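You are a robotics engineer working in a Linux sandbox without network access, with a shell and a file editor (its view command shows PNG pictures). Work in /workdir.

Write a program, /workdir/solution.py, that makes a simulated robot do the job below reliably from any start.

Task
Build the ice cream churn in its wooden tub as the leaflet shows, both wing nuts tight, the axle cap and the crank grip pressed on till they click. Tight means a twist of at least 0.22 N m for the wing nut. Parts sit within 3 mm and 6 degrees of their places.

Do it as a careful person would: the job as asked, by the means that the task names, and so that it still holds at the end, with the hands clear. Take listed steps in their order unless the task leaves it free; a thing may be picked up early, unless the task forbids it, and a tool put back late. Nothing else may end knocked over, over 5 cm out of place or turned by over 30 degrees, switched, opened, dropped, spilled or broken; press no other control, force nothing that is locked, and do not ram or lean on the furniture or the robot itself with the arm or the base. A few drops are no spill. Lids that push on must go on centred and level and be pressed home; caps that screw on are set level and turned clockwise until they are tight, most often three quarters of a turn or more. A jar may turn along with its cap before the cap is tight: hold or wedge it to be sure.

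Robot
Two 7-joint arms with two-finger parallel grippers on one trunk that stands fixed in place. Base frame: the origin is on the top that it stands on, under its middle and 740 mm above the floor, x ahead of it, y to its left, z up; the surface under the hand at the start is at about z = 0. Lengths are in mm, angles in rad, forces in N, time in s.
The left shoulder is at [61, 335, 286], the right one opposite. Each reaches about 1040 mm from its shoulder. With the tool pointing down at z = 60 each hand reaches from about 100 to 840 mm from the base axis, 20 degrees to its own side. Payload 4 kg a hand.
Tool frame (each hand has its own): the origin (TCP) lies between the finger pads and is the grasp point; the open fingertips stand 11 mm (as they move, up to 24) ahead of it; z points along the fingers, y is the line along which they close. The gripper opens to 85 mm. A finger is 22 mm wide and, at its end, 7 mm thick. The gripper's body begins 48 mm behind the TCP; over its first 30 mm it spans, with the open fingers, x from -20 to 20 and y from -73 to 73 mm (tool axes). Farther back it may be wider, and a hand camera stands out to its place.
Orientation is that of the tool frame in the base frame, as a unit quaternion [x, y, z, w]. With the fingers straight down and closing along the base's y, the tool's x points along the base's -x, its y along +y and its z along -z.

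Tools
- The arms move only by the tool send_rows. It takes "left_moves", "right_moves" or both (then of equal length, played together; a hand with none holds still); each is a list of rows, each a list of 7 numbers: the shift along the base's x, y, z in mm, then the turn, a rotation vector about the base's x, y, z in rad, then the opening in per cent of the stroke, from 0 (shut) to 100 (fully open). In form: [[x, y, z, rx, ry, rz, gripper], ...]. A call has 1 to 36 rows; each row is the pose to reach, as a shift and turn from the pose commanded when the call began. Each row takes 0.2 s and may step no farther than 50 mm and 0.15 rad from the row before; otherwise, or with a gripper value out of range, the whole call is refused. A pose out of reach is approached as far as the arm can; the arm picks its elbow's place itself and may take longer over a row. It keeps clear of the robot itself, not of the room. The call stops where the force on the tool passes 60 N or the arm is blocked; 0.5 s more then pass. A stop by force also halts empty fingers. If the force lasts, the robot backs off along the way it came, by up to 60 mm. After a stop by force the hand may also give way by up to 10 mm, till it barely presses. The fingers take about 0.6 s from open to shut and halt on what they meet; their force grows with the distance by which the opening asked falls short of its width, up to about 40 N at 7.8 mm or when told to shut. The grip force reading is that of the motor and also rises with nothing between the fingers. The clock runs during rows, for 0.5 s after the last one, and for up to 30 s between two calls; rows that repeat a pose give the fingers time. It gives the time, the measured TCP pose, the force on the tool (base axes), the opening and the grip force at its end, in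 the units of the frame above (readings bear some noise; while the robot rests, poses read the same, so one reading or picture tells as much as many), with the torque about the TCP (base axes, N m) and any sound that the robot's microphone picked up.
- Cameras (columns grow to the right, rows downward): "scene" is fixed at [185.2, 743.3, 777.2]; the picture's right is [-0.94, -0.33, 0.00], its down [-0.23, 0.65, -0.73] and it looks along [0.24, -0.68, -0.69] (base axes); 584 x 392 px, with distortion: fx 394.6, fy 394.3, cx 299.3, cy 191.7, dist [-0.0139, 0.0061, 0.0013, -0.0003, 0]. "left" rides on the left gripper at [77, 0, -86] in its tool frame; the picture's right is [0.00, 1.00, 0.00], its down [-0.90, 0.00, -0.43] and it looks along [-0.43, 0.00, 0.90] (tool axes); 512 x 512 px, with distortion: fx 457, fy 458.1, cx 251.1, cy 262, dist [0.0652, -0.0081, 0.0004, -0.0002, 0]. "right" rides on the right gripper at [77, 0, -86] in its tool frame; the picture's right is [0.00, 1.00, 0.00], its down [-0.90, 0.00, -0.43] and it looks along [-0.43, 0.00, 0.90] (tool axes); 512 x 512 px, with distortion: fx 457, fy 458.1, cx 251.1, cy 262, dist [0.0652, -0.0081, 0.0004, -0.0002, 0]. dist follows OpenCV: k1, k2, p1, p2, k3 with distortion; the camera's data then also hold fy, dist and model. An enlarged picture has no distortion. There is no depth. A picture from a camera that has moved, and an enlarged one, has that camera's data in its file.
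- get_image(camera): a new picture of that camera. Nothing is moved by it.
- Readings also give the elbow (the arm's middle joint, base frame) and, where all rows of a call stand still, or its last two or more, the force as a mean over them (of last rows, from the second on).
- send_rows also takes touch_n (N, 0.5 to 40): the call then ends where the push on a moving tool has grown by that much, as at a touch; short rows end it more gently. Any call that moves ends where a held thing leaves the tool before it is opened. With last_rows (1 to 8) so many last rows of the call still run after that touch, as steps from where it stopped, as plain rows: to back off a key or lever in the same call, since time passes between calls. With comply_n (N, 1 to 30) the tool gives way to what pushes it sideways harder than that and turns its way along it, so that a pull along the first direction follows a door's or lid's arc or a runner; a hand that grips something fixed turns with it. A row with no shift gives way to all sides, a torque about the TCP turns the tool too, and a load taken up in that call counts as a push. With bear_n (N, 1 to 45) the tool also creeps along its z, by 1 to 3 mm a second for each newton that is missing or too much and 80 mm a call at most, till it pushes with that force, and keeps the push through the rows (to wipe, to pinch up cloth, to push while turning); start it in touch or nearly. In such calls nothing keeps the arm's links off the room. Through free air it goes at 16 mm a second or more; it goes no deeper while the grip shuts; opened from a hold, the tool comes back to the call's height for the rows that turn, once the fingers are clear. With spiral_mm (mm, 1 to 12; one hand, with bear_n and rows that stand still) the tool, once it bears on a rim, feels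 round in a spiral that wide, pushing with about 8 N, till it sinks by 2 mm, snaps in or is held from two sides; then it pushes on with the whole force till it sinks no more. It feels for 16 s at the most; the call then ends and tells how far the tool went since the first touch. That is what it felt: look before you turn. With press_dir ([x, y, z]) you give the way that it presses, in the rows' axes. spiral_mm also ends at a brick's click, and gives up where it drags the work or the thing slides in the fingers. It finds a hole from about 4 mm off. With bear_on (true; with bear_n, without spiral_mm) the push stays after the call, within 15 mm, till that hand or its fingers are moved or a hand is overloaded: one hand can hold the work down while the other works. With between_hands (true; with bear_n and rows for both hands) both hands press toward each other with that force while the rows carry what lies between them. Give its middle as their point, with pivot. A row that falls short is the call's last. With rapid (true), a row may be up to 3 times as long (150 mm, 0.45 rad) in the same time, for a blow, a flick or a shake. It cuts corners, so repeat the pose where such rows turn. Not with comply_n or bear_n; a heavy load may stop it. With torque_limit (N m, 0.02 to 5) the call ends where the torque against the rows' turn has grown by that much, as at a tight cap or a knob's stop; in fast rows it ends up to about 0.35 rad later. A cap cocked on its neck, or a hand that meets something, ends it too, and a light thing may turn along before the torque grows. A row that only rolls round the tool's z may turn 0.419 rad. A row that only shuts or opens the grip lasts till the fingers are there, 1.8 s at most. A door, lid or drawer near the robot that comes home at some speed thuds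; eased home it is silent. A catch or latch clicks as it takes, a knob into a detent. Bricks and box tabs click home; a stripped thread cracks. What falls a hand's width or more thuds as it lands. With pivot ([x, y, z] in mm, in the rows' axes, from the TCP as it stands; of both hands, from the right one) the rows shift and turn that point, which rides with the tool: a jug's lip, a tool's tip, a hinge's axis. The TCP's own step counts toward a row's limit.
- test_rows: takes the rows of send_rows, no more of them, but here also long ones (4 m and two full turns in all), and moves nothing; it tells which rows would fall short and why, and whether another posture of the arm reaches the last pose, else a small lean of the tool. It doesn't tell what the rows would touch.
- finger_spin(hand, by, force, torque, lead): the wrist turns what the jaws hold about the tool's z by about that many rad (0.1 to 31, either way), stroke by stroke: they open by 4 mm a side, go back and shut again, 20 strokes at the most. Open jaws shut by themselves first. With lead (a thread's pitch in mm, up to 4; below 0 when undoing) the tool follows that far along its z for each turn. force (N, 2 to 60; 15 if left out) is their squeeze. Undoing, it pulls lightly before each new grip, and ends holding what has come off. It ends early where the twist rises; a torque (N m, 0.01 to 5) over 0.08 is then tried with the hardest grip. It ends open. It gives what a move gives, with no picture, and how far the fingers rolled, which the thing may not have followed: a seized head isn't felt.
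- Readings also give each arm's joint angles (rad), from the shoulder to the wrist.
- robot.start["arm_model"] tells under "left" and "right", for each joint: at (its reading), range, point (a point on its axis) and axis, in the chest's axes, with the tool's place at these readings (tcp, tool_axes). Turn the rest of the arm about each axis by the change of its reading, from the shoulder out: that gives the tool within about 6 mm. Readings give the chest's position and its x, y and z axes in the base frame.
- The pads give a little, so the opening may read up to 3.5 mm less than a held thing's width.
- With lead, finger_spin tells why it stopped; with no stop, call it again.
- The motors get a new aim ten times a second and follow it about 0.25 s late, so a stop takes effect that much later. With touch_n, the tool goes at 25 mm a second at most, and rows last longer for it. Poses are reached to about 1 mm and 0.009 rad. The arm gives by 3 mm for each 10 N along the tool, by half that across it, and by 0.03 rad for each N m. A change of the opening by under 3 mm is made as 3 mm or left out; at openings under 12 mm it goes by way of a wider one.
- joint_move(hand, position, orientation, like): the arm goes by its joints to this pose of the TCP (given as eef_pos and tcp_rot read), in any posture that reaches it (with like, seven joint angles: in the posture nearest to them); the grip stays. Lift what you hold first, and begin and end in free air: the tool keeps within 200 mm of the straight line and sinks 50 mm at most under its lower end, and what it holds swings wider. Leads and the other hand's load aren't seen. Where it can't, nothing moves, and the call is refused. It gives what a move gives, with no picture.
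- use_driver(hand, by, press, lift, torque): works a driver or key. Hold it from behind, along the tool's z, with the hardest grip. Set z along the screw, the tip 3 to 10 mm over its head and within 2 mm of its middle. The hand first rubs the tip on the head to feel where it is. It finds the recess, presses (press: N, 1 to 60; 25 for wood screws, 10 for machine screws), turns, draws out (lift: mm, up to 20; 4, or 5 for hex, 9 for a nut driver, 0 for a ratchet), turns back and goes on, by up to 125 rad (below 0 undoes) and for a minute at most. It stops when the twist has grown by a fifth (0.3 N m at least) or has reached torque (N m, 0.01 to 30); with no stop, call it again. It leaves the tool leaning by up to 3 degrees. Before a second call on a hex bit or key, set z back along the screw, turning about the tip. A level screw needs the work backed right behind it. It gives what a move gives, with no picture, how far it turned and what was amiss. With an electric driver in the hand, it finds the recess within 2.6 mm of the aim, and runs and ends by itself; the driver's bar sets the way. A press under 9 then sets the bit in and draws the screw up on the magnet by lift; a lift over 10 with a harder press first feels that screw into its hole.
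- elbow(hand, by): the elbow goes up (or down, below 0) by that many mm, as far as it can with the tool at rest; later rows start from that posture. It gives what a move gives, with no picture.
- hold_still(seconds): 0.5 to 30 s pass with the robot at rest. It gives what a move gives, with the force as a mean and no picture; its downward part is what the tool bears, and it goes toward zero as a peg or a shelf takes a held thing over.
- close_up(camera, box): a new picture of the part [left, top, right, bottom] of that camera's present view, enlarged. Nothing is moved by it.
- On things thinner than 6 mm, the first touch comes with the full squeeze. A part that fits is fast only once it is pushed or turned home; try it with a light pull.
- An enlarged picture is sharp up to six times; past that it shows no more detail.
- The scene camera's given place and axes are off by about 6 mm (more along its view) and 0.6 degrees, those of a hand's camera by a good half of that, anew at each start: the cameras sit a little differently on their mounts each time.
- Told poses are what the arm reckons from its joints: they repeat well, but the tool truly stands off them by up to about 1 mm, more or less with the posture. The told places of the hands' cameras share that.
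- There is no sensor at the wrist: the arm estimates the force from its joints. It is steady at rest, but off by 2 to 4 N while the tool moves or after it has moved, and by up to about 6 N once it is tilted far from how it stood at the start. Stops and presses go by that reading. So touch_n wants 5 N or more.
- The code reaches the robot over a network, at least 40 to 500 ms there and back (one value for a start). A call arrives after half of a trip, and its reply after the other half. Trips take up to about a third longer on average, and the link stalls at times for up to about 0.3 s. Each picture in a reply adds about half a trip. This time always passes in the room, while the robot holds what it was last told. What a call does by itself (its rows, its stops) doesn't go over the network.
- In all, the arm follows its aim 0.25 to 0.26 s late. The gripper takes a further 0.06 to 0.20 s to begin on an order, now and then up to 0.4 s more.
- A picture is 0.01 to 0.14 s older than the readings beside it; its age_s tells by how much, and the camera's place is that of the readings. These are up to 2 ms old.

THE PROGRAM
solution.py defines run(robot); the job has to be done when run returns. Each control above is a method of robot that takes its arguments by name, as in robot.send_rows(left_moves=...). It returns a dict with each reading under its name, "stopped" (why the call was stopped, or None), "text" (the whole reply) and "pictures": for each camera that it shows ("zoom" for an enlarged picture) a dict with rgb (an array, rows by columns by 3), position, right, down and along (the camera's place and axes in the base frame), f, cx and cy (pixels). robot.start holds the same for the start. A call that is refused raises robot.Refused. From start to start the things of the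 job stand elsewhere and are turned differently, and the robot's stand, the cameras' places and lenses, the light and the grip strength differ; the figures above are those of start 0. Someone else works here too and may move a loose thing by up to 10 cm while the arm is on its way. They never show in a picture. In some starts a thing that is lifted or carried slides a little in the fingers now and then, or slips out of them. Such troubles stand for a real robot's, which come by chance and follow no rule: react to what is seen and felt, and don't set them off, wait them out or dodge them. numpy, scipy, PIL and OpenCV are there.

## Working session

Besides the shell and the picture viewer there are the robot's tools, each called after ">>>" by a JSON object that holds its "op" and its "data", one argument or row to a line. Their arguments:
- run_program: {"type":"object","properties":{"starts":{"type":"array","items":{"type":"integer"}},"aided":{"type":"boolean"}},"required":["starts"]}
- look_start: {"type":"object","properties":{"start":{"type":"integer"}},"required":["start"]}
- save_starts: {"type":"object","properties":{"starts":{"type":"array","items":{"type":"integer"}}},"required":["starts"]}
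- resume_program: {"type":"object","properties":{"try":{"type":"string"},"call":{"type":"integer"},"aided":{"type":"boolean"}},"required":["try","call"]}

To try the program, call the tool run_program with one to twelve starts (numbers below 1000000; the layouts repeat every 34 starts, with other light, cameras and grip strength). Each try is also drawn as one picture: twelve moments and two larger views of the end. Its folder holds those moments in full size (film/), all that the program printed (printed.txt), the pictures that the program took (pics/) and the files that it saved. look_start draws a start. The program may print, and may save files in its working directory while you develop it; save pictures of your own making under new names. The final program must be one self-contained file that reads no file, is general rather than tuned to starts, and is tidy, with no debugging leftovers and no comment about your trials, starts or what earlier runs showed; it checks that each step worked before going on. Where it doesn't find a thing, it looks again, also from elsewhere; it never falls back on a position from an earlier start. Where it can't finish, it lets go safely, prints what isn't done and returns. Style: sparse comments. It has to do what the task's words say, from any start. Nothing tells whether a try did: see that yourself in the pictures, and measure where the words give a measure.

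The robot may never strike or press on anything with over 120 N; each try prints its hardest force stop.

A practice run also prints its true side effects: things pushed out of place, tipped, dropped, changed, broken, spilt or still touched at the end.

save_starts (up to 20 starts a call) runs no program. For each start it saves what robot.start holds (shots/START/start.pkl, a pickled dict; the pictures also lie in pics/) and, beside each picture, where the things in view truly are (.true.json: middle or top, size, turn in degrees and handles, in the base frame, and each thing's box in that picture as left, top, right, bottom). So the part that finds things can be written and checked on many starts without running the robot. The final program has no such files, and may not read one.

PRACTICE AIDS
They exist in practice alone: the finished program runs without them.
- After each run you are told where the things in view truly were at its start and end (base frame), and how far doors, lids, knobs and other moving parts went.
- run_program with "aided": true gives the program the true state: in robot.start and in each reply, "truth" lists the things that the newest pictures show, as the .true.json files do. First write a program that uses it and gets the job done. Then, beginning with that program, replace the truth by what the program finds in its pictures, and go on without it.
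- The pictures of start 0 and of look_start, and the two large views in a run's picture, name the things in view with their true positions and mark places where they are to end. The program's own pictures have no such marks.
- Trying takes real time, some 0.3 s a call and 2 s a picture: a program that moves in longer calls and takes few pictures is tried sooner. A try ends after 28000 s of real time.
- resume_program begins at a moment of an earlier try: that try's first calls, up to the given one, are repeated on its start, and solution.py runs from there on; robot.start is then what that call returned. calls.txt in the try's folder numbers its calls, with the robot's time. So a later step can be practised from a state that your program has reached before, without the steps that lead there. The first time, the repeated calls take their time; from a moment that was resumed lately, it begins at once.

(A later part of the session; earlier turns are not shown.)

```bash
cd /workdir; cat dev/p5_arm.py dev/p6_rig.py
```

```text
# ---------------------------------------------------------------- the arms

class Arm:
    """Kinematics of one arm, which works with its elbow straight up."""

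    def __init__(self, hand, start):
        model = start["arm_model"][hand]
        chest = pose(start["chest position"], np.transpose(start["chest axes"]))
        self.points = apply(chest, model["point"])
        self.axes = unit(model["axis"]) @ chest[:3, :3].T
        self.tool = chest @ pose(model["tcp"], Rotation.from_matrix(np.transpose(model["tool_axes"])).as_matrix())
        for k in reversed(range(7)):
            back = self.joint(k, -model["at"][k])
            self.points[k + 1:] = apply(back, self.points[k + 1:])
            self.axes[k + 1:] = self.axes[k + 1:] @ back[:3, :3].T
            self.tool = back @ self.tool
        self.low, self.high = np.transpose(model["range"]) + np.outer((1, -1), JOINT_MARGINS)
        self.root = flat(*self.points[0, :2], heading(self.axes[1]) - PI / 2, self.points[1, 2])
        self.signs = np.sign((self.axes @ self.root[:3, :3])[range(7), (2, 1, 2, 1, 2, 1, 2)])
        self.upper, self.fore, self.reach = np.diff([*self.points[1::2, 2], self.tool[2, 3]])
        self.offset = apply(inv(self.root), self.tool[:3, 3])[1]

    def joint(self, k, angle):
        T = turn(self.axes[k] * angle)
        T[:3, 3] = self.points[k] - T[:3, :3] @ self.points[k]
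        return T

    def place(self, q):
        """The tool's pose, and where shoulder, elbow and wrist are."""
        T, bends = np.eye(4), []
        for k in range(7):
            T = T @ self.joint(k, q[k])
            if k % 2:
                bends.append(apply(T, self.points[k]))
        return T @ self.tool, bends

    def solve(self, T):
        """The joint angles that put the tool at T, or None."""
        x, y, z = apply(inv(self.root), T[:3, 3] - self.reach * T[:3, 2])
        out = np.sqrt(max(x * x + y * y - self.offset ** 2, 0))
        cos = (out * out + z * z - self.upper ** 2 - self.fore ** 2) / (2 * self.upper * self.fore)
        if out < 80 or abs(cos) > 1:
            return None
        bearing, elbow = np.arctan2(y, x) - np.arctan2(self.offset, out), np.arccos(cos)
        lean = np.arctan2(out, z) - np.arctan2(self.fore * np.sin(elbow), self.upper + self.fore * cos)
        forearm = self.root @ turn(Z * bearing) @ turn(Y * (lean + elbow))
        R = forearm[:3, :3].T @ T[:3, :3] @ self.tool[:3, :3].T @ self.root[:3, :3]
        s = 1 if R[0, 2] > -0.3 * abs(R[1, 2]) else -1
        wrist = np.arctan2(s * R[1, 2], s * R[0, 2]), s * np.arccos(min(R[2, 2], 1)), np.arctan2(s * R[2, 1], -s * R[2, 0])
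        q = self.signs * (bearing, lean, 0, elbow, *wrist)
        return q if (q > self.low).all() and (q < self.high).all() and abs(q[5]) > 0.2 else None


JOINT_MARGINS = (0.1, 0.1, 0.1, 0.1, 0.1, 0.08, 0.2)

def other(hand):
    return HANDS[hand == "left"]


def finger_tip(width):
    """How far the fingertips stand ahead of the TCP at this opening."""
    return np.sqrt(57.15 ** 2 - (width / 2 - 4.9) ** 2) - 32.44


@functools.cache
def gripper_balls(width):
    """Balls (x, y, z, radius) in the tool frame that fill the gripper, its camera and the wrist."""
    half, tip = width / 2, finger_tip(width)
    finger = [(x, half + 3.5, tip - back, 4) for x in (-7.5, 0, 7.5) for back in (4, 11, 18)]
    finger += [(x, half + out, tip - back, r) for x in (-6, 6) for out, back, r in ((6, 26, 7), (10, 35, 10))]
    finger += [(0, half + 15, tip - 48, 16), (0, 42 + half / 3, -64, 18), (0, 24, -68, 21), (0, 20, -100, 38)]
    body = [(0, 0, -68, 21), (75, 0, -95, 28), (45, 0, -110, 28), (0, 0, -135, 42), (0, 0, -185, 78), (0, 0, -260, 50)]
    return np.r_[finger, np.multiply(finger, (1, -1, 1, 1)), body]


def moved_balls(T, balls):
    return np.c_[apply(T, balls[:, :3]), balls[:, 3]]


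def strung(a, b, r, count):
    return raised(np.linspace(a, b, count), r)


TRUNK = np.r_[strung((0, 0, 0), (0, 0, 70), 50, 4), strung((-90, 0, 110), (50, 0, 110), 38, 7),
              strung((-50, 0, 130), (-150, 0, 850), 28, 26), [(-170, 0, 950, 110)]]
FOLDED = np.array([0, -0.3, 0, 0.5, 0, 1.2, 0])
STROKE = 85.2


class Rig:
    """The two arms, moved clear of all that is known to stand in the room."""

    def __init__(self, robot):
        self.robot, self.now, self.tools = robot, {}, {}
        self.note(robot.start)
        self.arms = {h: Arm(h, robot.start) for h in HANDS}
        self.lens = {h: robot.start["pictures"][h] for h in HANDS}
        self.told_mount = {h: inv(self.tool(h)) @ pose(p["position"], self.axes_of(p)) for h, p in self.lens.items()}
        self.mount = dict(self.told_mount)
        self.opening = {h: STROKE for h in HANDS}
        columns = [strung(a.root[:3, 3] * (1, 1, 0), a.root[:3, 3], 56, 8) for a in self.arms.values()]
        idle = {h: np.r_[self.arm_balls(h, FOLDED), strung(*self.arms[h].place(FOLDED)[1][:2], 66, 10)] for h in HANDS}
        self.fixed = {h: np.concatenate([TRUNK, *columns, idle[other(h)]]) for h in HANDS}
        self.folded = set()
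        self.things = []
        self.wall = None
        self.aimed = {h: self.tool(h)[:3, 3] for h in HANDS}
        self.hand, self.heard = HANDS[0], ""
        self.held = self.hold = self.squeezed = None

    def call(self, name, **arguments):
        try:
            reply = getattr(self.robot, name)(**arguments)
        except self.robot.Refused as refusal:
            raise Refused(f"{name} was refused: {refusal}")
        self.note(reply)
        self.heard += str(reply.get("heard") or "")
        if self.held and (self.width(self.hand) < 0.45 * self.squeezed or "left the tool" in (reply["stopped"] or "")):
            part, self.held = self.held, None
            part.T, self.aimed[self.hand] = self.load, self.tool(self.hand)[:3, 3]
            raise Lost(f"the {part.name} left the fingers")
        return reply

    def note(self, reply):
        self.now = reply
        for hand in HANDS:
            self.tools[hand] = pose(reply[hand + "_eef_pos"], Rotation.from_quat(reply[hand + "_tcp_rot"]).as_matrix())

    def tool(self, hand):
        return self.tools[hand]

    def joints(self, hand):
        return np.array(self.now[hand + "_joint angles"])

    def width(self, hand):
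        return self.now[hand + "_grip_width"]

    def push(self, hand):
        return self.now[hand + "_wrist_force"][2]

    def twist(self, hand):
        return self.now[hand + "_ft_torque"][2]

    @property
    def clicked(self):
        return "snap" in self.heard or "click" in self.heard

    @staticmethod
    def axes_of(picture):
        return Rotation.from_matrix(np.c_[picture["right"], picture["down"], picture["along"]]).as_matrix()

    @property
    def load(self):
        """The pose of the held part."""
        return self.tool(self.hand) @ self.hold

    def scenery(self, *but):
        """Shapes and poses of all known things that are not in the hand."""
        return [(t.shape, t.T) for t in self.things if t.T is not None and t is not self.held and t not in but]

    def in_sight(self, *but):
        """The scenery and the held part."""
        return self.scenery(*but) + ([(self.held.shape, self.load)] if self.held else [])

    def clearance(self, hand, balls, but=(), floor=0.0):
        """The least distance of these balls from the room, the trunk and the other arm."""
        centres, radii = balls[:, :3], balls[:, 3]
        gap = min((centres[:, 2] - radii).min() - floor, 60.0)
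        if self.wall is not None:
            gap = min(gap, (-apply(inv(self.wall), centres)[:, 1] - radii).min())
        fixed = self.fixed[hand]
        gap = min(gap, (cdist(centres, fixed[:, :3]) - radii[:, None] - fixed[:, 3]).min())
        for shape, T in self.scenery(*but):
            local = apply(inv(T), centres)
            near = np.linalg.norm(local - np.clip(local, *shape.box), axis=1) - radii < gap
            if near.any():
                gap = min(gap, (shape.tree.query(local[near])[0] - radii[near]).min())
        return gap

    def arm_balls(self, hand, q, opening=STROKE):
        T, (shoulder, elbow, wrist) = self.arms[hand].place(q)
        links = strung((shoulder + elbow) / 2, elbow, 58, 5), strung(elbow, wrist, 56, 7)
        return np.concatenate([*links, moved_balls(T, gripper_balls(round(opening)))])

    def way_clearance(self, hand, stops):
        """The least clearance of the arm and its load between these postures."""
        balls = []
        for a, b in zip(stops, stops[1:] + stops[-1:]):
            count = int(abs(b - a) @ (40, 40, 25, 30, 15, 15, 5)) + 1
            for q in np.linspace(a, b, count, endpoint=False):
                balls.append(self.arm_balls(hand, q, max(self.width(hand), self.opening[hand])))
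                if self.held:
                    balls.append(raised(apply(self.arms[hand].place(q)[0] @ self.hold, self.held.shape.sparse), 3))
        return self.clearance(hand, np.concatenate(balls))

    def can_pass(self, hand, tools, gap):
        """Whether the arm can go straight from one of these poses to the next."""
        stops = [self.arms[hand].solve(T) for T in tools]
        if any(q is None for q in stops) or any(abs(a - b).max() > 1.5 for a, b in zip(stops, stops[1:])):
            return False
        return self.way_clearance(hand, stops) > gap

    def lifted(self, hand, q, level):
        """A posture with the tool higher up: straight up if it can be, else drawn in or raised by the shoulder."""
        arm = self.arms[hand]
        T = arm.place(q)[0]
        inward, rise = (arm.root - T)[:3, 3] * (1, 1, 0), level - T[2, 3]
        swung = np.clip(q - arm.signs * (0, min(rise / norm(inward), 0.6), 0, 0, 0, 0, 0), arm.low, arm.high)
        for back in (0, 30, 60, 100, 150, 220):
            higher = arm.solve(pose(unit(inward) * back + Z * rise) @ T)
            if higher is not None and abs(higher - q).max() < 1.6:
                return max((higher, swung), key=lambda p: self.way_clearance(hand, [q, p])) if back else higher
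        return swung

    def detour(self, hand, start, goal, gap):
        """A way through postures picked at random, grown from both ends."""
        arm, random, trees = self.arms[hand], np.random.default_rng(0), ([[start]], [[goal]])
        for side in (0, 1) * 400:
            near = trees[side][random.integers(len(trees[side]))]
            q = np.clip(near[-1] + random.normal(0, 0.2, 7) * (1, 1, 0, 1, 1, 1, 1), arm.low, arm.high)
            if self.way_clearance(hand, [near[-1], q]) > gap:
                trees[side].append([*near, q])
                far = min(trees[1 - side], key=lambda path: norm(path[-1] - q))
                if self.way_clearance(hand, [q, far[-1]]) > gap:
                    return [*near, q, *far[::-1]][::-1 if side else 1]
        raise Trouble("there is no clear way")

    def route(self, hand, start, goal):
        """The lowest way between two postures that keeps well clear."""
        wanted = min(30, *(self.way_clearance(hand, [q]) - 3 for q in (start, goal)))
        low = min(self.arms[hand].place(q)[0][2, 3] for q in (start, goal))
        best = -np.inf, None
        for rise in (0, 50, 100, 160, 230, 320, 420):
            stops = [self.lifted(hand, q, low + rise) for q in (start, goal) if self.arms[hand].place(q)[0][2, 3] < low + rise]
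            stops = [start, *stops, goal]
            gap = self.way_clearance(hand, stops)
            if gap >= wanted:
                return stops
            best = max(best, (gap, stops), key=lambda option: option[0])
        return best[1] if best[0] >= min(wanted, 5) else self.detour(hand, start, goal, min(wanted, 5))

    def swing(self, hand, start, goal):
        """A joint move, in pieces where the tool would stray, an outstretched arm would lag, or the robot refuses."""
        arm = self.arms[hand]
        path = np.array([arm.place(q)[0][:3, 3] for q in np.linspace(start, goal, 9)])
        strays = np.linalg.norm(path - np.linspace(path[0], path[-1], 9), axis=1).max() > 130
        sinks = path[:, 2].min() < path[[0, -1], 2].min() - 25
        lags = norm((arm.place(start)[1][2] - arm.root[:3, 3])[:2]) > 650 and start[1] - goal[1] > 0.12
        T = arm.place(goal)[0]
        if not (strays or sinks or lags):
            with contextlib.suppress(Refused):
                quaternion = Rotation.from_matrix(T[:3, :3]).as_quat().tolist()
                self.call("joint_move", hand=hand, position=T[:3, 3].tolist(), orientation=quaternion, like=goal.tolist())
                self.aimed[hand] = T[:3, 3]
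                return self.check_move(hand)
        if abs(goal - start).max() > 0.12:
            self.swing(hand, start, (start + goal) / 2)
            self.swing(hand, (start + goal) / 2, goal)
        else:
            self.glide(hand, T, touch_n=20)
            self.check_move(hand)

    def check_move(self, hand):
        if reason := self.now["stopped"]:
            self.call("hold_still", seconds=1.5)
            self.aimed[hand] = self.tool(hand)[:3, 3]
            raise Trouble(f"the arm {reason}")

    def go(self, hand, goal):
        for q in self.route(hand, self.joints(hand), goal)[1:]:
            if abs(q - self.joints(hand)).max() > 0.004:
                self.swing(hand, self.joints(hand), q)

    def fold(self, hand):
        if hand not in self.folded:
            self.go(hand, np.r_[FOLDED[:6], np.clip(self.joints(hand)[6], -2.8, 2.8)])
            self.folded.add(hand)

    def travel(self, hand, T):
        """Takes the tool to T through free air, with the other arm folded away."""
        goal = self.arms[hand].solve(T)
        if goal is None:
            raise Trouble("a pose is out of reach")
        self.fold(other(hand))
        self.folded.discard(hand)
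        self.hand = hand
        self.go(hand, goal)

    def rows(self, hand, rows, **options):
        """Plays rows of shifts and turns, and keeps count of the commanded position."""
        percent = float(np.clip(100 * self.opening[hand] / STROKE, 0, 100))
        origin, step = self.aimed[hand], np.array(rows[-1][:3], float)
        self.call("send_rows", **{hand + "_moves": [[*map(float, row), percent] for row in rows]}, **options)
        if self.now["stopped"]:
            step = unit(step) * (unit(step) @ (self.tool(hand)[:3, 3] - origin))
        self.aimed[hand] = origin + step

    def glide(self, hand, T, pace=25.0, **options):
        """Takes the tool to T along a straight line; of the arm's present miss, half is taken to last."""
        here = self.tool(hand)
        origin = here[:3, 3] + np.clip((self.aimed[hand] - here[:3, 3]) / 2, -1.2, 1.2)
        step = np.r_[T[:3, 3] - origin, rotvec(T @ inv(here))]
        count = min(int(max(norm(step[:3]) / pace, norm(step[3:]) / 0.12)) + 1, 36)
        self.rows(hand, np.linspace(0, step, count + 1)[1:], **options)

    def roll(self, hand, angle, pace, rise=0.0, **options):
        """Turns the tool about the upright."""
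        self.rows(hand, np.linspace(0, (0, 0, rise, 0, 0, angle), int(abs(angle) / pace) + 2)[1:], **options)

    def set_fingers(self, hand, opening):
        self.opening[hand] = opening
        self.rows(hand, np.zeros((1, 6)))

    def lift_clear(self, hand):
        """Raises the hand and its load straight up till they are clear of all things, as far as the arm reaches."""
        start = goal = self.tool(hand)
        for rise in (10, 20, 30, 50, 80, 110, 140, 170, 200):
            q = self.arms[hand].solve(shift(z=rise) @ start)
            if q is None:
                break
            goal = shift(z=rise) @ start
            if rise >= 30 and self.way_clearance(hand, [q]) > 9:
                break
        self.glide(hand, goal, pace=10, touch_n=20)
        self.check_move(hand)

    def camera_at(self, hand, tool):
        """The hand's camera as it would see from this tool pose."""
        lens, width = self.lens[hand], self.width(hand)
        blockers = [(FINGER, tool @ turn(Z * a) @ shift(0, width / 2, finger_tip(width))) for a in (0, PI)]
        return Camera(tool @ self.mount[hand], lens["f"], (lens["cx"], lens["cy"]), lens["rgb"].shape[1::-1], blockers)

    def view(self, hand, around=None):
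        """A picture from the hand's camera, enlarged round the given points if there are any."""
        if around is None:
            picture = self.robot.get_image(camera=hand)["pictures"][hand]
        else:
            camera = self.camera_at(hand, self.tool(hand))
            full = camera.size.min()
            uv = np.clip(camera.project(around), 0, full)
            side = int(np.clip(1.15 * np.ptp(uv, axis=0).max() + 20, full / 5, full))
            left, top = (int(c) for c in np.clip((uv.min(0) + uv.max(0) - side) / 2, 0, full - side))
            picture = self.robot.close_up(camera=hand, box=[left, top, left + side, top + side])["pictures"]["zoom"]
        # The camera's axes are told with more digits than the tool's.
        self.tools[hand] = pose(self.tool(hand)[:3, 3], self.axes_of(picture) @ self.told_mount[hand][:3, :3].T)
        camera = self.camera_at(hand, self.tool(hand))
        return View(picture, camera.T, camera.blockers)

    def vantage(self, hand, eye, target, roll=0.0):
        """The tool pose that looks from eye to target, with the picture's top away from the arm's base."""
        along = unit(np.subtract(target, eye))
        right = unit(np.cross(along, way(heading(eye - self.arms[hand].root[:3, 3]) + roll)))
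        return pose(eye, np.c_[right, np.cross(along, right), along]) @ inv(self.mount[hand])
```

```bash
cd /workdir; cat dev/p7_plan.py dev/p8_scout.py
```

```text
# ---------------------------------------------------------------- planning

# A part goes down to its seat in the tub through one or two mouths. A mouth belongs to a host, lies at
# some height and is entered when the part is at another; size is how much of the host to look at there.
Step = collections.namedtuple("Step", "kind seat mouths")
Mouth = collections.namedtuple("Mouth", "host height entry size play keyed", defaults=[False])
SHAFT, AXLE, STUD = Mouth(PADDLE, 188, 188, 13, 0.6), Mouth(BRIDGE, 211, 211, 10, 0.8), Mouth(TUB, 180, 183, 8, 0.8)
POCKET, TEETH = Mouth(TUB, 75, 75, 0, 1.5), Mouth(BRIDGE, 188, 188, 0, 0)
# Pressing the grip onto a crank that overhangs would lever the crank off. So the crank goes on half a turn
# back, where it sags onto the small gear, and is cranked forward at the end; what it drives starts back as well.
SAG, LAG = about((15, 0, 0), Y * 0.085), PI / 3
STEPS = (
    Step(BLOCK, shift(0, 66, 12), [POCKET]),
    Step(BLOCK, shift(0, -66, 12), [POCKET]),
    Step(CAN, shift(0, 0, 12), [Mouth(TUB, 22, 22, 0, 1.2)]),
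    Step(PADDLE, flat(0, 0, LAG, 16.5), [Mouth(CAN, 140, 140, 50, 3), Mouth(CAN, 22, 23, 0, 1.0)]),
    Step(COVER, shift(0, 0, 134), [SHAFT._replace(entry=182, play=1.2), Mouth(CAN, 140, 140, 50, 1.0)]),
    Step(BRIDGE, shift(0, 0, 160), [Mouth(TUB, 188, 188, 0, 2), Mouth(TUB, 180, 180, 0, 0.8)]),
    Step(NUT, shift(112, 0, 170), [STUD]),
    Step(NUT, shift(-112, 0, 170), [STUD]),
    Step(BUSH, shift(0, 0, 160), [SHAFT, Mouth(BRIDGE, 170, 170, 10, 0.7)]),
    Step(SMALL_GEAR, flat(0, 0, LAG, 178), [SHAFT._replace(keyed=True)]),
    Step(LARGE_GEAR, shift(48, 0, 178), [AXLE, TEETH]),
    Step(CRANK, flat(48, 0, PI, 192), [AXLE._replace(size=0), Mouth(LARGE_GEAR, 200, 200, 16, 0.7, True)]),
    Step(GRIP, shift(-14, 0, 200), [Mouth(CRANK, 222, 222, 10, 0.7)]),
    Step(CAP, shift(48, 0, 200), [AXLE]),
)
Plan = collections.namedtuple("Plan", "cost hand width grasp start goals")
WIDE, LOOSE = 16, 8
SLIGHT_TILTS = (0, 0.06, 0.15)
ALL_TILTS = (0, 0.15, 0.35, 0.6, 0.8, 1.0, 1.3, 1.55, 1.9, 2.2, 2.5, 2.8, 3.1)


def grasp_of(pinch, T, flip, tilt):
    """The tool's pose on a part that rests at T, its fingertips just clear of the table."""
    tool = T @ pose(pinch.middle) @ turn(Z * (pinch.heading - PI / 2 + flip)) @ turn(Y * (PI + tilt)) @ shift(z=pinch.depth)
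    low = max(0.0, 1.5 + 11 * abs(tool[2, 0]) + (pinch.width + WIDE + 14) / 2 * abs(tool[2, 1]) - tool[2, 3])
    return inv(T) @ pose(low * (Z + 0.9 * tool[:3, 2] * (1, 1, 0))) @ tool @ shift(z=-finger_tip(pinch.width))


def relabel(kind, T, like):
    """The same pose, turned by the part's symmetry to be as near as it can to another."""
    angle = yaw_of(inv(T) @ like)
    return T @ turn(Z * (angle - wrap(angle, kind.period) if kind.period else angle))


class Planner:
    """Chooses hands, grasps and, for parts that can't go straight to their seats, stops on the table."""

    def __init__(self, rig):
        self.rig = rig
        self.ground = None
        self.shunned = []

    def stance(self, hand, part, tool, opening, back, rise):
        """How awkward it is to stand at a tool pose and to come to it, and the joint angles there."""
        rig, arm = self.rig, self.rig.arms[hand]
        if abs(tool[2, 1]) > 0.36 or tool[2, 2] > -0.42:
            return None
        q = arm.solve(tool)
        nearby = [] if q is None else [arm.solve(tool @ shift(z=-back)), arm.solve(shift(z=rise) @ tool)]
        if q is None or any(p is None or abs(p - q).max() > 1.2 for p in nearby):
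            return None
        balls = np.concatenate([rig.arm_balls(hand, q, opening), rig.arm_balls(hand, nearby[0], opening)])
        gap = rig.clearance(hand, balls, but=[part], floor=-60)
        if gap < 1.5 or (balls[:, 2] - balls[:, 3] - 4 * (balls[:, 3] > 9)).min() < 0:
            return None
        strain = np.maximum(0.6 - np.minimum(q - arm.low, arm.high - q), 0).sum()
        failures = sum(abs(T - tool)[:3, :3].max() < 0.3 and norm((T - tool)[:3, 3]) < 10 for T in self.shunned)
        return 3 * strain + 0.3 * max(0, 12 - gap) + 2 * angle_between(tool[:3, 2], -Z) + 12 * abs(tool[2, 1]) + 4 * failures, q

    def best(self, part, T, goals, rise, tilts, pinches, hands=HANDS):
        """The best hand and grasp to take a part from pose T to one of these poses."""
        plans = []
        for tilt in tilts if goals else ():
            for hand, (rank, pinch), flip, side in itertools.product(hands, enumerate(pinches), (0, PI), {tilt, -tilt}):
                starts = [(T @ S, grasp_of(pinch, T @ S, flip, side)) for S in part.kind.turns]
                starts = [(S, grasp, self.stance(hand, part, S @ grasp, pinch.width + WIDE, 45, 30)) for S, grasp in starts]
                starts = [start for start in starts if start[2]]
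                if not starts:
                    continue
                grasp = min(starts, key=lambda start: start[2][0])[1]
                starts = [start for start in starts if abs(start[1] - grasp).max() < 0.5]
                balls = moved_balls(grasp, gripper_balls(round(pinch.width + WIDE)))
                if (part.shape.tree.query(balls[:, :3])[0] - balls[:, 3]).min() < 0.5:
                    continue
                ends = [(G, self.stance(hand, part, G @ grasp, pinch.width + LOOSE, 24, rise)) for G in goals]
                ends = [end for end in ends if end[1]]
                for (start, _, (first, p)), (goal, (second, q)) in itertools.product(starts, ends):
                    cost = first + second + 0.3 * min(rank, 2) + 0.3 * abs(p - q).max() + 1.5 * (hand != self.rig.hand)
                    plans.append(Plan(cost, hand, pinch.width, grasp, start, [goal, *goals]))
            if plans:
                return min(plans, key=lambda plan: plan.cost)
        return None

    def spots(self, part):
        """Open places among those where things have stood, the handiest first."""
        rig, extent = self.rig, min(np.linalg.norm(part.shape.skin[:, :2], axis=1).max(), 50)
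        grid = np.mgrid[tuple(map(slice, self.ground.min_bound, self.ground.max_bound, (30, 30)))].reshape(2, -1).T
        rated = []
        for spot in grid[self.ground.find_simplex(grid) >= 0]:
            balls = np.array([[*spot, 20, extent + 10], [*spot, 120, 50]])
            room = rig.clearance(rig.hand, balls, but=[part], floor=-200)
            reach = sum(max(0, abs(norm(spot - arm.root[:2, 3]) - 470) - 110) for arm in rig.arms.values())
            if room > 0:
                rated.append((0.15 * reach - room, *spot))
        spots = []
        for _, *spot in sorted(rated):
            if all(norm(np.subtract(spot, known)) > 100 for known in spots):
                spots.append(spot)
        return spots[:7]

    def placings(self, part, spot, rest, period):
        """Poses in which a part can rest at a spot, clear of other things."""
        poses = [flat(*spot, yaw) @ rest for yaw in np.arange(0, period - 0.01, PI / 6)] or [flat(*spot, 0) @ rest]
        skins = [raised(apply(T, part.shape.sparse), 0) for T in poses]
        return [T for T, skin in zip(poses, skins) if self.rig.clearance(self.rig.hand, skin, [part], -200) > 12]

    def screwing_hands(self):
        """The elbow swings wide while the wrist rolls, so a hand near the wall must not do that."""
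        return [h for h in HANDS if -apply(inv(self.rig.wall), self.rig.arms[h].root[:3, 3])[1] > 480]

    def steady(self, part, places):
        """The best hand and grasp to hold an upright round part and take it through these places without a turn."""
        pinch, options = part.kind.holds[0], []
        for hand, tilt, S in itertools.product(HANDS, (0, 0.15, -0.15, 0.35, -0.35), part.kind.turns):
            grasp = S @ grasp_of(pinch, part.T, 0, tilt)
            stances = [self.stance(hand, part, pose(at) @ grasp, pinch.width + WIDE, 30, 10) for at in places]
            if all(stances):
                options.append((max(cost for cost, _ in stances) + 1.5 * (hand != self.rig.hand), hand, grasp))
        if not options:
            raise Trouble(f"the {part.name} is out of reach")
        return min(options, key=lambda option: option[0])[1:]

    def to_seat(self, part, T, step, seat):
        if lean_of(T) > 0.1:
            return None
        seats = [seat @ S for S in part.kind.turns]
        rise = step.mouths[0].entry - step.seat[2, 3] + 12
        if part.kind is NUT:
            return self.best(part, T, seats, rise, (0,), NUT.holds, self.screwing_hands())
        return self.best(part, T, seats, rise, SLIGHT_TILTS, part.kind.holds)

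    def to_stop(self, part, step, seat):
        """A move to a place from which the part can go to its seat, or else can be stood up."""
        kind, spots = part.kind, self.spots(part)
        standing = [self.placings(part, spot, np.eye(4), kind.period) for spot in spots]
        tilts = sorted(ALL_TILTS, key=lambda tilt: abs(tilt - lean_of(part.T) / 2))
        for poses in standing:
            goals = [T @ S for T in poses if self.to_seat(part, T, step, seat) for S in kind.turns]
            plan = self.best(part, part.T, goals, 30, tilts, kind.holds + kind.spare)
            if plan:
                return plan
        tilts.sort(key=lambda tilt: abs(tilt - lean_of(part.T)))
        for spot, poses in zip(spots, standing):
            goals = [T @ S for T in poses for S in kind.turns]
            lying = self.placings(part, spot, pose(-part.middle * (1, 1, 0)) @ part.T, 2 * PI)
            lying = [T @ S for T in lying if self.best(part, T, goals, 30, (0.8,), kind.holds) for S in kind.turns]
            plan = self.best(part, part.T, lying, 30, tilts, kind.holds + kind.spare)
            if plan:
                return plan
        raise Trouble(f"the {part.name} can't be taken from where it is")

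# ---------------------------------------------------------------- finding things

FRONT = np.array([400.0, 0, 0])
NEAR_FIELDS = [(-250, 170), (-250, -140), (250, -140), (250, 170)]
FAR_FIELDS = [(0, -220), (-400, 0), (0, 220), (400, 0), (-420, 280), (-420, -280), (420, -280), (420, 280), (0, 0)]
BY_SIZE = (BRIDGE, CRANK, BLOCK, CAN, COVER, SMALL_GEAR, BUSH, GRIP, LARGE_GEAR, CAP, PADDLE, NUT)


class Scout:
    """Finds the tub and the parts with the hands' cameras."""

    def __init__(self, rig):
        self.rig = rig
        self.tub, self.leaflet = Thing(TUB), Thing(LEAFLET)
        self.parts = [Thing(step.kind) for step in STEPS]
        self.tub.seat = np.eye(4)
        self.calibrated = set()
        rig.things = [self.tub, self.leaflet, *self.parts]

    def look_down(self, target, height, roll=0.0):
        """Takes a camera to where it sees the target from above, and tells whether it could."""
        rig = self.rig
        hands = [rig.hand] if rig.held else [rig.hand, other(rig.hand)]
        options = sorted(itertools.product((0, 0.15, 0.35, 0.55, 0.75), hands), key=lambda o: o[0] + 0.3 * (o[1] != rig.hand))
        for back, hand in options:
            for aim in (FRONT, rig.arms[hand].root[:3, 3]):
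                T = rig.vantage(hand, target + height * (Z + back * way(heading(aim - target))), target, roll)
                if rig.can_pass(hand, [T], 20):
                    rig.travel(hand, T)
                    return True
        return False

    def find_tub(self):
        rig = self.rig
        for aside in (0, -150, 150):
            rig.travel(rig.hand, rig.vantage(rig.hand, FRONT + (0, 20, 700), FRONT + aside * Y))
            view = rig.view(rig.hand)
            free = uncovered(view, [], rig.fixed[rig.hand])
            found = [locate(view, TUB, np.eye(4), centre, 45) for centre in patches(view, TUB, free, 4, TUB.blob[1])]
            score, T = max(found, key=lambda f: f[0], default=(0, None))
            if score > 0.7 * TUB.clarity:
                self.tub.T = T
                return
        raise Trouble("the tub is not to be seen")

    def find_leaflet(self):
        """The leaflet stands behind the tub, before the wall; that tells the tub's back from its front."""
        rig = self.rig
        sides = sorted((self.tub.T, self.tub.T @ turn(Z * PI)), key=lambda T: -T[0, 1])
        for roll, T in itertools.product((0, 0.6), sides):
            look = rig.vantage(rig.hand, FRONT + (0, 20, 650), apply(T, (0, 390, 130)), roll)
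            if rig.can_pass(rig.hand, [look], 20):
                rig.travel(rig.hand, look)
                rest = turn(Z * (yaw_of(T) - 0.35))
                score, found = search(rig.view(rig.hand), LEAFLET.shape, rest, 0.7, apply(T, (0, 385, 0)), 130)
                if score > 0.7 * LEAFLET.clarity:
                    self.tub.T, self.leaflet.T, rig.wall = T, found, T @ shift(y=500)
                    return
        raise Trouble("the leaflet is not to be seen")

    def move_churn(self, change):
        for thing in self.rig.things:
            if thing.seat is not None:
                thing.T = change @ thing.T

    def calibrate(self, hand):
        """Finds how the camera sits on its hand, from pictures of the tub."""
        rig, views, tools = self.rig, [], []
        if hand in self.calibrated:
            return
        centre = apply(self.tub.T, (0, 0, 80))
        outward = turn(Z * heading(centre - rig.arms[hand].root[:3, 3]))
        for roll in sorted((-1.8, 0, 1.8), key=lambda roll: roll * rig.joints(hand)[6]):
            poses = (pose(centre) @ outward @ turn(Y * (PI - lean)) @ turn(Z * (PI + roll)) @ shift(40, 0, -270)
                     for lean in (0, 0.15, 0.3, 0.5, 0.7, -0.2))
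            T = next((T for T in poses if rig.can_pass(hand, [T], 20)), None)
            if T is not None:
                rig.travel(hand, T)
                views.append(rig.view(hand))
                tools.append(rig.tool(hand))
        if len(views) < 2:
            raise Trouble("the tub can't be looked at")
        error, T = calibrate(views, tools, self.tub.T, rig.scenery(self.tub))
        rig.mount[hand] = rig.mount[hand] @ error
        self.move_churn(T @ inv(self.tub.T))
        self.calibrated.add(hand)

    def measure_tub(self):
        """Finds the tub again from above, after it may have moved."""
        rig, tub = self.rig, self.tub
        for roll in (0, 1.2, -1.2):
            if self.look_down(apply(tub.T, (0, 0, 100)), 360, roll):
                view, others = rig.view(rig.hand), rig.in_sight(tub)
                T = refine([view], TUB.shape, tub.T, ON_TABLE, 5.0, others)
                score = view.score(TUB.shape, T, others)
                if score < 0.7 * TUB.clarity:
                    score, T = search(view, TUB.shape, np.eye(4), PI, tub.T[:3, 3], 110, rig.in_sight(*rig.things))
                if score > 0.6 * TUB.clarity:
                    return self.move_churn(relabel(TUB, T, tub.T) @ inv(tub.T))
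        raise Trouble("the tub is not to be seen")

    def confirm(self, part, T):
        """The score and pose of a part in an enlarged picture."""
        rig, kind = self.rig, part.kind
        points = apply(T, kind.shape.sparse)
        view = rig.view(rig.hand, np.r_[points - 8, points + 8])
        score, T = locate(view, kind, T, points.mean(0), 5, rig.scenery(), strict=True)
        points = apply(T, kind.shape.sparse)
        apart = rig.clearance(rig.hand, raised(points, 0), floor=-200)
        doubt = sum(norm(points.mean(0) - place) < 15 for place in part.mirages)
        return (score - 0.1 * doubt) * (apart > 0.5), T

    def scan(self, parts, fallen):
        """Looks for these parts in the present view; fallen ones may rest in any way."""
        rig = self.rig
        view = rig.view(rig.hand)
        for part in sorted(parts, key=lambda part: BY_SIZE.index(part.kind)):
            kind, others, found = part.kind, rig.scenery(), []
            free = uncovered(view, others, rig.fixed[rig.hand])
            for rest in kind.rests if fallen or kind is GRIP else kind.rests[:1]:
                height = min(kind.blob[1], 0.7 * apply(rest, kind.shape.sparse)[:, 2].max())
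                for centre in patches(view, kind, free, 8 if kind is NUT else 3, height):
                    found.append(locate(view, kind, rest, centre, 4 + 0.15 * np.ptp(kind.shape.box, axis=0).max(), others))
            found = sorted((f for f in found if f[0] > 0.35 * kind.clarity), key=lambda f: -f[0])
            score, T = max((self.confirm(part, T) for _, T in found[:4]), key=lambda f: f[0], default=(0, None))
            if score > 0.78 * kind.clarity:
                part.T = T

    def find(self, parts, near=None):
        """Looks for parts till all are found: round a point if one is given, then over the whole table."""
        fields = [] if near is None else [(near * (1, 1, 0), 380, roll, True) for roll in (0, 1.5)]
        fields += [(apply(self.tub.T, (*at, 0)), 560, 0, near is not None) for at in NEAR_FIELDS]
        fields += [(apply(self.tub.T, (*at, 0)), 450, 0.8, True) for at in FAR_FIELDS + NEAR_FIELDS]
        for part in parts:
            part.T = None
        for target, height, roll, fallen in fields:
            if self.look_down(target, height, roll):
                self.scan([part for part in parts if part.T is None], fallen)
            if all(part.T is not None for part in parts):
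                return
        raise Trouble("not found: " + ", ".join(part.name for part in parts if part.T is None))

    def survey(self):
        self.find_tub()
        self.find_leaflet()
        self.calibrate(self.rig.hand)
        self.find(self.parts)
```

```bash
cd /workdir; sed -n 1,280p dev/p9_job.py
```

```text
# ---------------------------------------------------------------- the job

PECKS = [(0, 0), (0, 0)] + [(1, k * PI / 2) for k in (0, 2, 1, 3)] + [(1.7, k * PI / 4) for k in (1, 5, 3, 7, 0, 4, 2, 6)]
IN_HAND = (0.3, 0.3, 1.0, 0.01, 0.02, 0.03)
PITCH = 1.25
STUD_REACH = 690
PUSH_FITS = (CAP, GRIP)


class Job:
    def __init__(self, robot):
        self.rig = Rig(robot)
        self.scout, self.planner = Scout(self.rig), Planner(self.rig)
        self.tub = self.scout.tub

    def built(self, kind):
        return next((t for t in self.rig.things if t.kind is kind and t.seat is not None), None)

    # ---- taking and leaving parts

    def approach(self, part, plan):
        """Brings the open fingers round a part, which is measured twice on the way."""
        rig, hand, kind = self.rig, plan.hand, part.kind
        self.scout.calibrate(hand)
        part.T, opening = plan.start, plan.width + WIDE
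        self.planner.shunned.append(part.T @ plan.grasp)
        if opening < rig.width(hand):
            rig.set_fingers(hand, opening)
        rig.opening[hand] = opening
        tool = part.T @ plan.grasp
        looks = (tool @ shift(-x, 0, -z) for z in (110, 85, 60) for x in (45, 20, 0))
        rig.travel(hand, next((T for T in looks if rig.can_pass(hand, [T, tool @ shift(z=-45)], 4)), tool @ shift(z=-45)))
        others = rig.scenery(part)
        first = rig.view(hand, part.surroundings(14))
        score, T = locate(first, kind, part.T, part.middle, 12, others)
        if score < 0.55 * kind.clarity:
            raise Missed(f"the {part.name} is not where it was")
        part.T = relabel(kind, T, part.T)
        if not self.planner.stance(hand, part, part.T @ plan.grasp, opening, 40, 15):
            raise Trouble(f"the {part.name} needs another grasp")
        rig.glide(hand, part.T @ plan.grasp @ shift(z=-42))
        rig.check_move(hand)
        second = rig.view(hand, part.surroundings(8))
        T = refine([first, second], part.shape, part.T, (5, 5, 1, 0, 0, 0.1), 2.0, others)
        if second.score(part.shape, T, others) < 0.35 * kind.clarity:
            raise Missed(f"the {part.name} is not where it was")
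        part.T = shift(z=part.T[2, 3] - T[2, 3]) @ T
        rig.glide(hand, part.T @ plan.grasp, pace=6, touch_n=12)
        if rig.now["stopped"]:
            raise Missed(f"the fingers met something at the {part.name}")

    def pick(self, part, plan):
        rig, hand = self.rig, plan.hand
        self.approach(part, plan)
        hold = inv(rig.tool(hand)) @ part.T
        hold[1, 3] = inv(plan.grasp)[1, 3]
        rig.set_fingers(hand, 0)
        if not max(1.5, plan.width - 6) < rig.width(hand) < plan.width + 4:
            raise Missed(f"the fingers missed the {part.name}")
        rig.held, rig.hold, rig.squeezed = part, hold, rig.width(hand)
        self.planner.shunned.pop()
        rig.lift_clear(hand)
        self.measure_hold()

    def measure_hold(self):
        """Measures how the held part sits in the fingers, where it may have slid or swung."""
        rig, part = self.rig, self.rig.held
        points = apply(rig.load, part.shape.sparse)
        view = rig.view(rig.hand, np.r_[points - 6, points + 6])
        frame = rig.tool(rig.hand) @ shift(z=finger_tip(rig.width(rig.hand)) - 4)
        T = refine([view], part.shape, rig.load, IN_HAND, 2.5, frame=frame)
        score = view.score(part.shape, T)
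        if score < 0.7 * part.kind.clarity:
            slides = itertools.product((0, -4, 4), (0, 4, 8, 12), (0, -0.12, 0.12, -0.25, 0.25, -0.45, 0.45, -0.7, 0.7))
            poses = [frame @ nudge((x, 0, z, 0, tilt, 0)) @ inv(frame) @ rig.load for x, z, tilt in slides]
            poses.sort(key=lambda T: -view.score(part.shape, T, slack=1.5))
            poses = [refine([view], part.shape, T, np.multiply(IN_HAND, 3), 4.0, frame=frame) for T in poses[:5]]
            score, T = max([(score, T)] + [(view.score(part.shape, T) - 0.06, T) for T in poses], key=lambda f: f[0])
        if score < 0.3 * part.kind.clarity:
            raise Unclear(f"it is not clear how the {part.name} sits in the fingers")
        rig.hold = inv(rig.tool(rig.hand)) @ T

    def lower(self, T, pace):
        """Lowers the held part to T unless it meets something, and tells how far above T it is."""
        rig = self.rig
        rig.glide(rig.hand, T @ inv(rig.hold), pace=pace, touch_n=7)
        return rig.load[2, 3] - T[2, 3]

    def release(self):
        rig = self.rig
        rig.held.T, rig.held = rig.load, None
        self.back_off()

    def back_off(self):
        rig, hand = self.rig, self.rig.hand
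        rig.set_fingers(hand, max(rig.opening[hand], min(rig.width(hand) + LOOSE, STROKE)))
        rig.glide(hand, rig.tool(hand) @ shift(z=-24), pace=10)

    def put_down(self, goals):
        """Leaves the held part on the table in one of these poses, the first if it can."""
        rig, hand, part = self.rig, self.rig.hand, self.rig.held
        stances = [(self.planner.stance(hand, part, T @ inv(rig.hold), rig.width(hand) + LOOSE, 24, 30), T) for T in goals]
        costs = [(stance[0] + (T is not goals[0]), T) for stance, T in stances if stance]
        if not costs:
            raise Trouble(f"there is no place for the {part.name}")
        goal = min(costs, key=lambda option: option[0])[1]
        rig.travel(hand, shift(z=30) @ goal @ inv(rig.hold))
        with contextlib.suppress(Unclear):
            self.measure_hold()
        if self.lower(shift(z=6) @ goal, 5) < 15:
            self.lower(shift(z=-2) @ goal, 1.5)
        self.release()
        part.T = goal
        rig.lift_clear(hand)

    def set_aside(self):
        """Leaves the held part anywhere: upright if that can be done, else as it hangs."""
        rig, part = self.rig, self.rig.held
        rig.lift_clear(rig.hand)
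        spots = self.planner.spots(part)
        hanging = part.shape.grounded(pose(rot=rig.load[:3, :3]))
        for rest in (np.eye(4), hanging):
            goals = [T for spot in spots for T in self.planner.placings(part, spot, rest, 2 * PI)]
            if any(self.planner.stance(rig.hand, part, T @ inv(rig.hold), rig.width(rig.hand) + LOOSE, 24, 30) for T in goals):
                break
        self.put_down(goals)

    # ---- putting parts in

    def seat_by(self, step, mouth):
        """Where a part belongs, going by one of its mouths."""
        hosts = mouth.host, next((m.host for m in step.mouths if m.keyed), TUB)
        seat, keyed = (host.T @ inv(host.seat) @ step.seat for host in map(self.built, hosts))
        return seat @ turn(Z * yaw_of(inv(seat) @ keyed))

    def entry(self, step, mouth, spin, rise=0.0):
        """The pose of a part as it comes to a mouth, or some way before that."""
        return self.seat_by(step, mouth) @ shift(z=mouth.entry - step.seat[2, 3] + rise) @ spin

    def feature(self, step, mouth):
        """The host of a mouth, the mouth's middle, and the piece of the host that shows where it is."""
        host = self.built(mouth.host)
        middle = apply(inv(host.seat), (*step.seat[:2, 3], mouth.height))
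        return host, apply(host.T, middle), host.shape.near(middle, mouth.size or 130)

    def lookout(self, step, spin):
        """A tool pose near the seat from which the mouth shows past the held part, and its height over the mouth."""
        rig, hand, first = self.rig, self.rig.hand, step.mouths[0]
        host, _, piece = self.feature(step, next((m for m in step.mouths if m.size), first))
        points = apply(host.T, piece.edges[::len(piece.edges) // 40 + 1, :3])
        best = -np.inf, None, None
        for rise, x, y in itertools.product((22, 12, 35, 55, 85, 120, 150), (55, 30, 0, -40), (0, 45, -45)):
            over = self.entry(step, first, spin, rise) @ inv(rig.hold)
            look = over @ shift(-x, y)
            merit = -0.002 * (2 * abs(rise - 22) + abs(x - 55) + abs(y))
            if merit + 1 > best[0]:
                merit += rig.camera_at(hand, look).sees(points, [(rig.held.shape, look @ rig.hold), *rig.scenery(host)]).mean()
                if merit > best[0] and rig.can_pass(hand, [look, over], 6):
                    best = merit, look, rise
        if best[1] is None:
            raise Trouble("there is no room over the seat")
        return best[1:]

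    def track_churn(self):
        """Brings the churn's pose up to date from where the hand is."""
        rig, anchor = self.rig, self.built(BRIDGE) or self.tub
        view, others = rig.view(rig.hand), rig.in_sight(anchor)
        T = refine([view], anchor.shape, anchor.T, (3, 3, 0, 0, 0, 0.001 if anchor is self.tub else 0.01), 5.0, others)
        if view.score(anchor.shape, T, others) < 0.35 * anchor.kind.clarity:
            raise Trouble("the tub is not where it was")
        self.scout.move_churn(T @ inv(anchor.T))

    def aim(self, step, spin):
        """Brings the held part over its seat, and measures on the way where the mouths are."""
        rig, hand = self.rig, self.rig.hand
        look, rise = self.lookout(step, spin)
        rig.travel(hand, look)
        self.measure_hold()
        self.track_churn()
        for mouth in step.mouths:
            if mouth.size:
                host, middle, piece = self.feature(step, mouth)
                view = rig.view(hand, middle + (mouth.size + 5) * np.r_[np.eye(3), -np.eye(3)])
                yaws = np.linspace(-0.8, 0.7, 16) if mouth.keyed or mouth.host is PADDLE else [0]
                score, T = pinpoint(view, piece, host.T, middle, yaws, rig.in_sight(host))
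                if score > 0.25:
                    host.T = T
        rig.glide(hand, self.entry(step, step.mouths[0], spin, rise) @ inv(rig.hold))
        rig.check_move(hand)
        self.measure_hold()

    def enter(self, step, mouth, spin):
        """Lowers the held part into a mouth; where it meets the rim, it tries again a little aside."""
        rig, hand = self.rig, self.rig.hand
        entry = self.entry(step, mouth, spin)
        if rig.load[2, 3] > entry[2, 3] + 7 and not any(self.lower(entry @ shift(z=4), 5) < 2.5 for _ in range(3)):
            raise Trouble("something is in the way")
        if mouth.play:
            asides = [pose(mouth.play * r * way(yaw_of(rig.tool(hand)) + a)) for r, a in PECKS]
        else:
            asides = [about(entry[:3, 3], Z * a) for a in (0, 0.04, -0.04, 0.08, -0.08, 0.12, -0.12, 0.16)]
        for k, aside in enumerate(asides):
            if k:
                rig.glide(hand, aside @ entry @ shift(z=3) @ inv(rig.hold), pace=2)
            if self.lower(aside @ entry @ shift(z=-4.5), 1.5) < 2:
                return
        raise Trouble(f"the {rig.held.name} does not go in")

    def settle(self, step):
        """Lowers the held part the rest of the way, easing it to and fro if it sticks."""
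        rig = self.rig
        _, _, axis, at = self.seat_by(step, step.mouths[-1])[:3].T
        seat = pose(axis * (at[2] - rig.load[2, 3])) @ rig.load
        short = 5.0 if step.kind in PUSH_FITS else 2.5
        for k, (r, a) in enumerate(PECKS[:6]):
            if k:
                rig.glide(rig.hand, shift(z=2) @ rig.tool(rig.hand))
            if self.lower(shift(z=-1.5) @ pose(0.7 * r * way(a)) @ seat, 3) < 1.5 + short:
                return
        if rig.load[2, 3] > at[2] + short + 3:
            raise Trouble(f"the {rig.held.name} does not go home")

    def line_up(self, step, spin):
        """Turns the held part, and what is geared to it, into line with its seat."""
        rig = self.rig
        off = yaw_of(inv(rig.load) @ self.tub.T @ step.seat @ spin)
        if abs(off) > 0.03:
            rig.glide(rig.hand, shift(z=0.8) @ about(rig.load[:3, 3], Z * off) @ rig.tool(rig.hand))

    def insert(self, step, spin):
        rig = self.rig
        for tries_left in (2, 1, 0):
            try:
                self.aim(step, spin)
                rig.heard = ""
                for mouth in step.mouths:
                    self.enter(step, mouth, spin)
                if step.kind is NUT:
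                    return self.start_thread()
                self.settle(step)
                if step.kind in (SMALL_GEAR, LARGE_GEAR, CRANK):
                    self.line_up(step, spin)
                return
            except Trouble as trouble:
                if not (tries_left and rig.held):
                    raise
                report(trouble)
                rig.lift_clear(rig.hand)
                self.scout.measure_tub()

    def measure(self, part):
        """The score of a part close before the hand, whose pose is brought up to date."""
        view, others = self.rig.view(self.rig.hand, part.surroundings(6)), self.rig.scenery(part)
        part.T = refine([view], part.shape, part.T, (1.5, 1.5, 1, 0.02, 0.02, 0.1), 3.0, others)
        return view.score(part.shape, part.T, others)

    def inspect(self, part, step):
        """Checks that a part that was let go sits in its seat, and counts it as built in."""
        seat, sag = self.seat_by(step, step.mouths[-1]), SAG if part.kind is CRANK else np.eye(4)
        part.T, part.seat = part.T @ sag, None
        if self.measure(part) < 0.3 * part.kind.clarity:
            raise Lost(f"the {part.name} is not in its seat")
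        miss, pushed = inv(seat) @ part.T @ inv(sag), part.kind in PUSH_FITS
        if norm(miss[:2, 3]) > 4 or miss[2, 3] > (9 if pushed else 4) or lean_of(miss) > 0.1:
            raise Trouble(f"the {part.name} does not sit right")
        part.seat = step.seat
        part.T = relabel(part.kind, seat @ flat(*miss[:2, 3] * pushed, yaw_of(miss)), self.tub.T @ step.seat) @ sag

    # ---- wing nuts

    def stroke_start(self, at, hold):
        """The heading of a nut from which the wrist best makes a clockwise half turn."""
        def strain(yaw):
            ends = [self.rig.arms[self.rig.hand].solve(pose(at) @ turn(Z * (yaw - a)) @ inv(hold)) for a in (0, PI / 2, PI)]
            return np.inf if any(q is None for q in ends) else max(abs(q[6]) for q in ends)

        return min(np.arange(0, 2 * PI, 0.1), key=strain)

    def start_thread(self):
```

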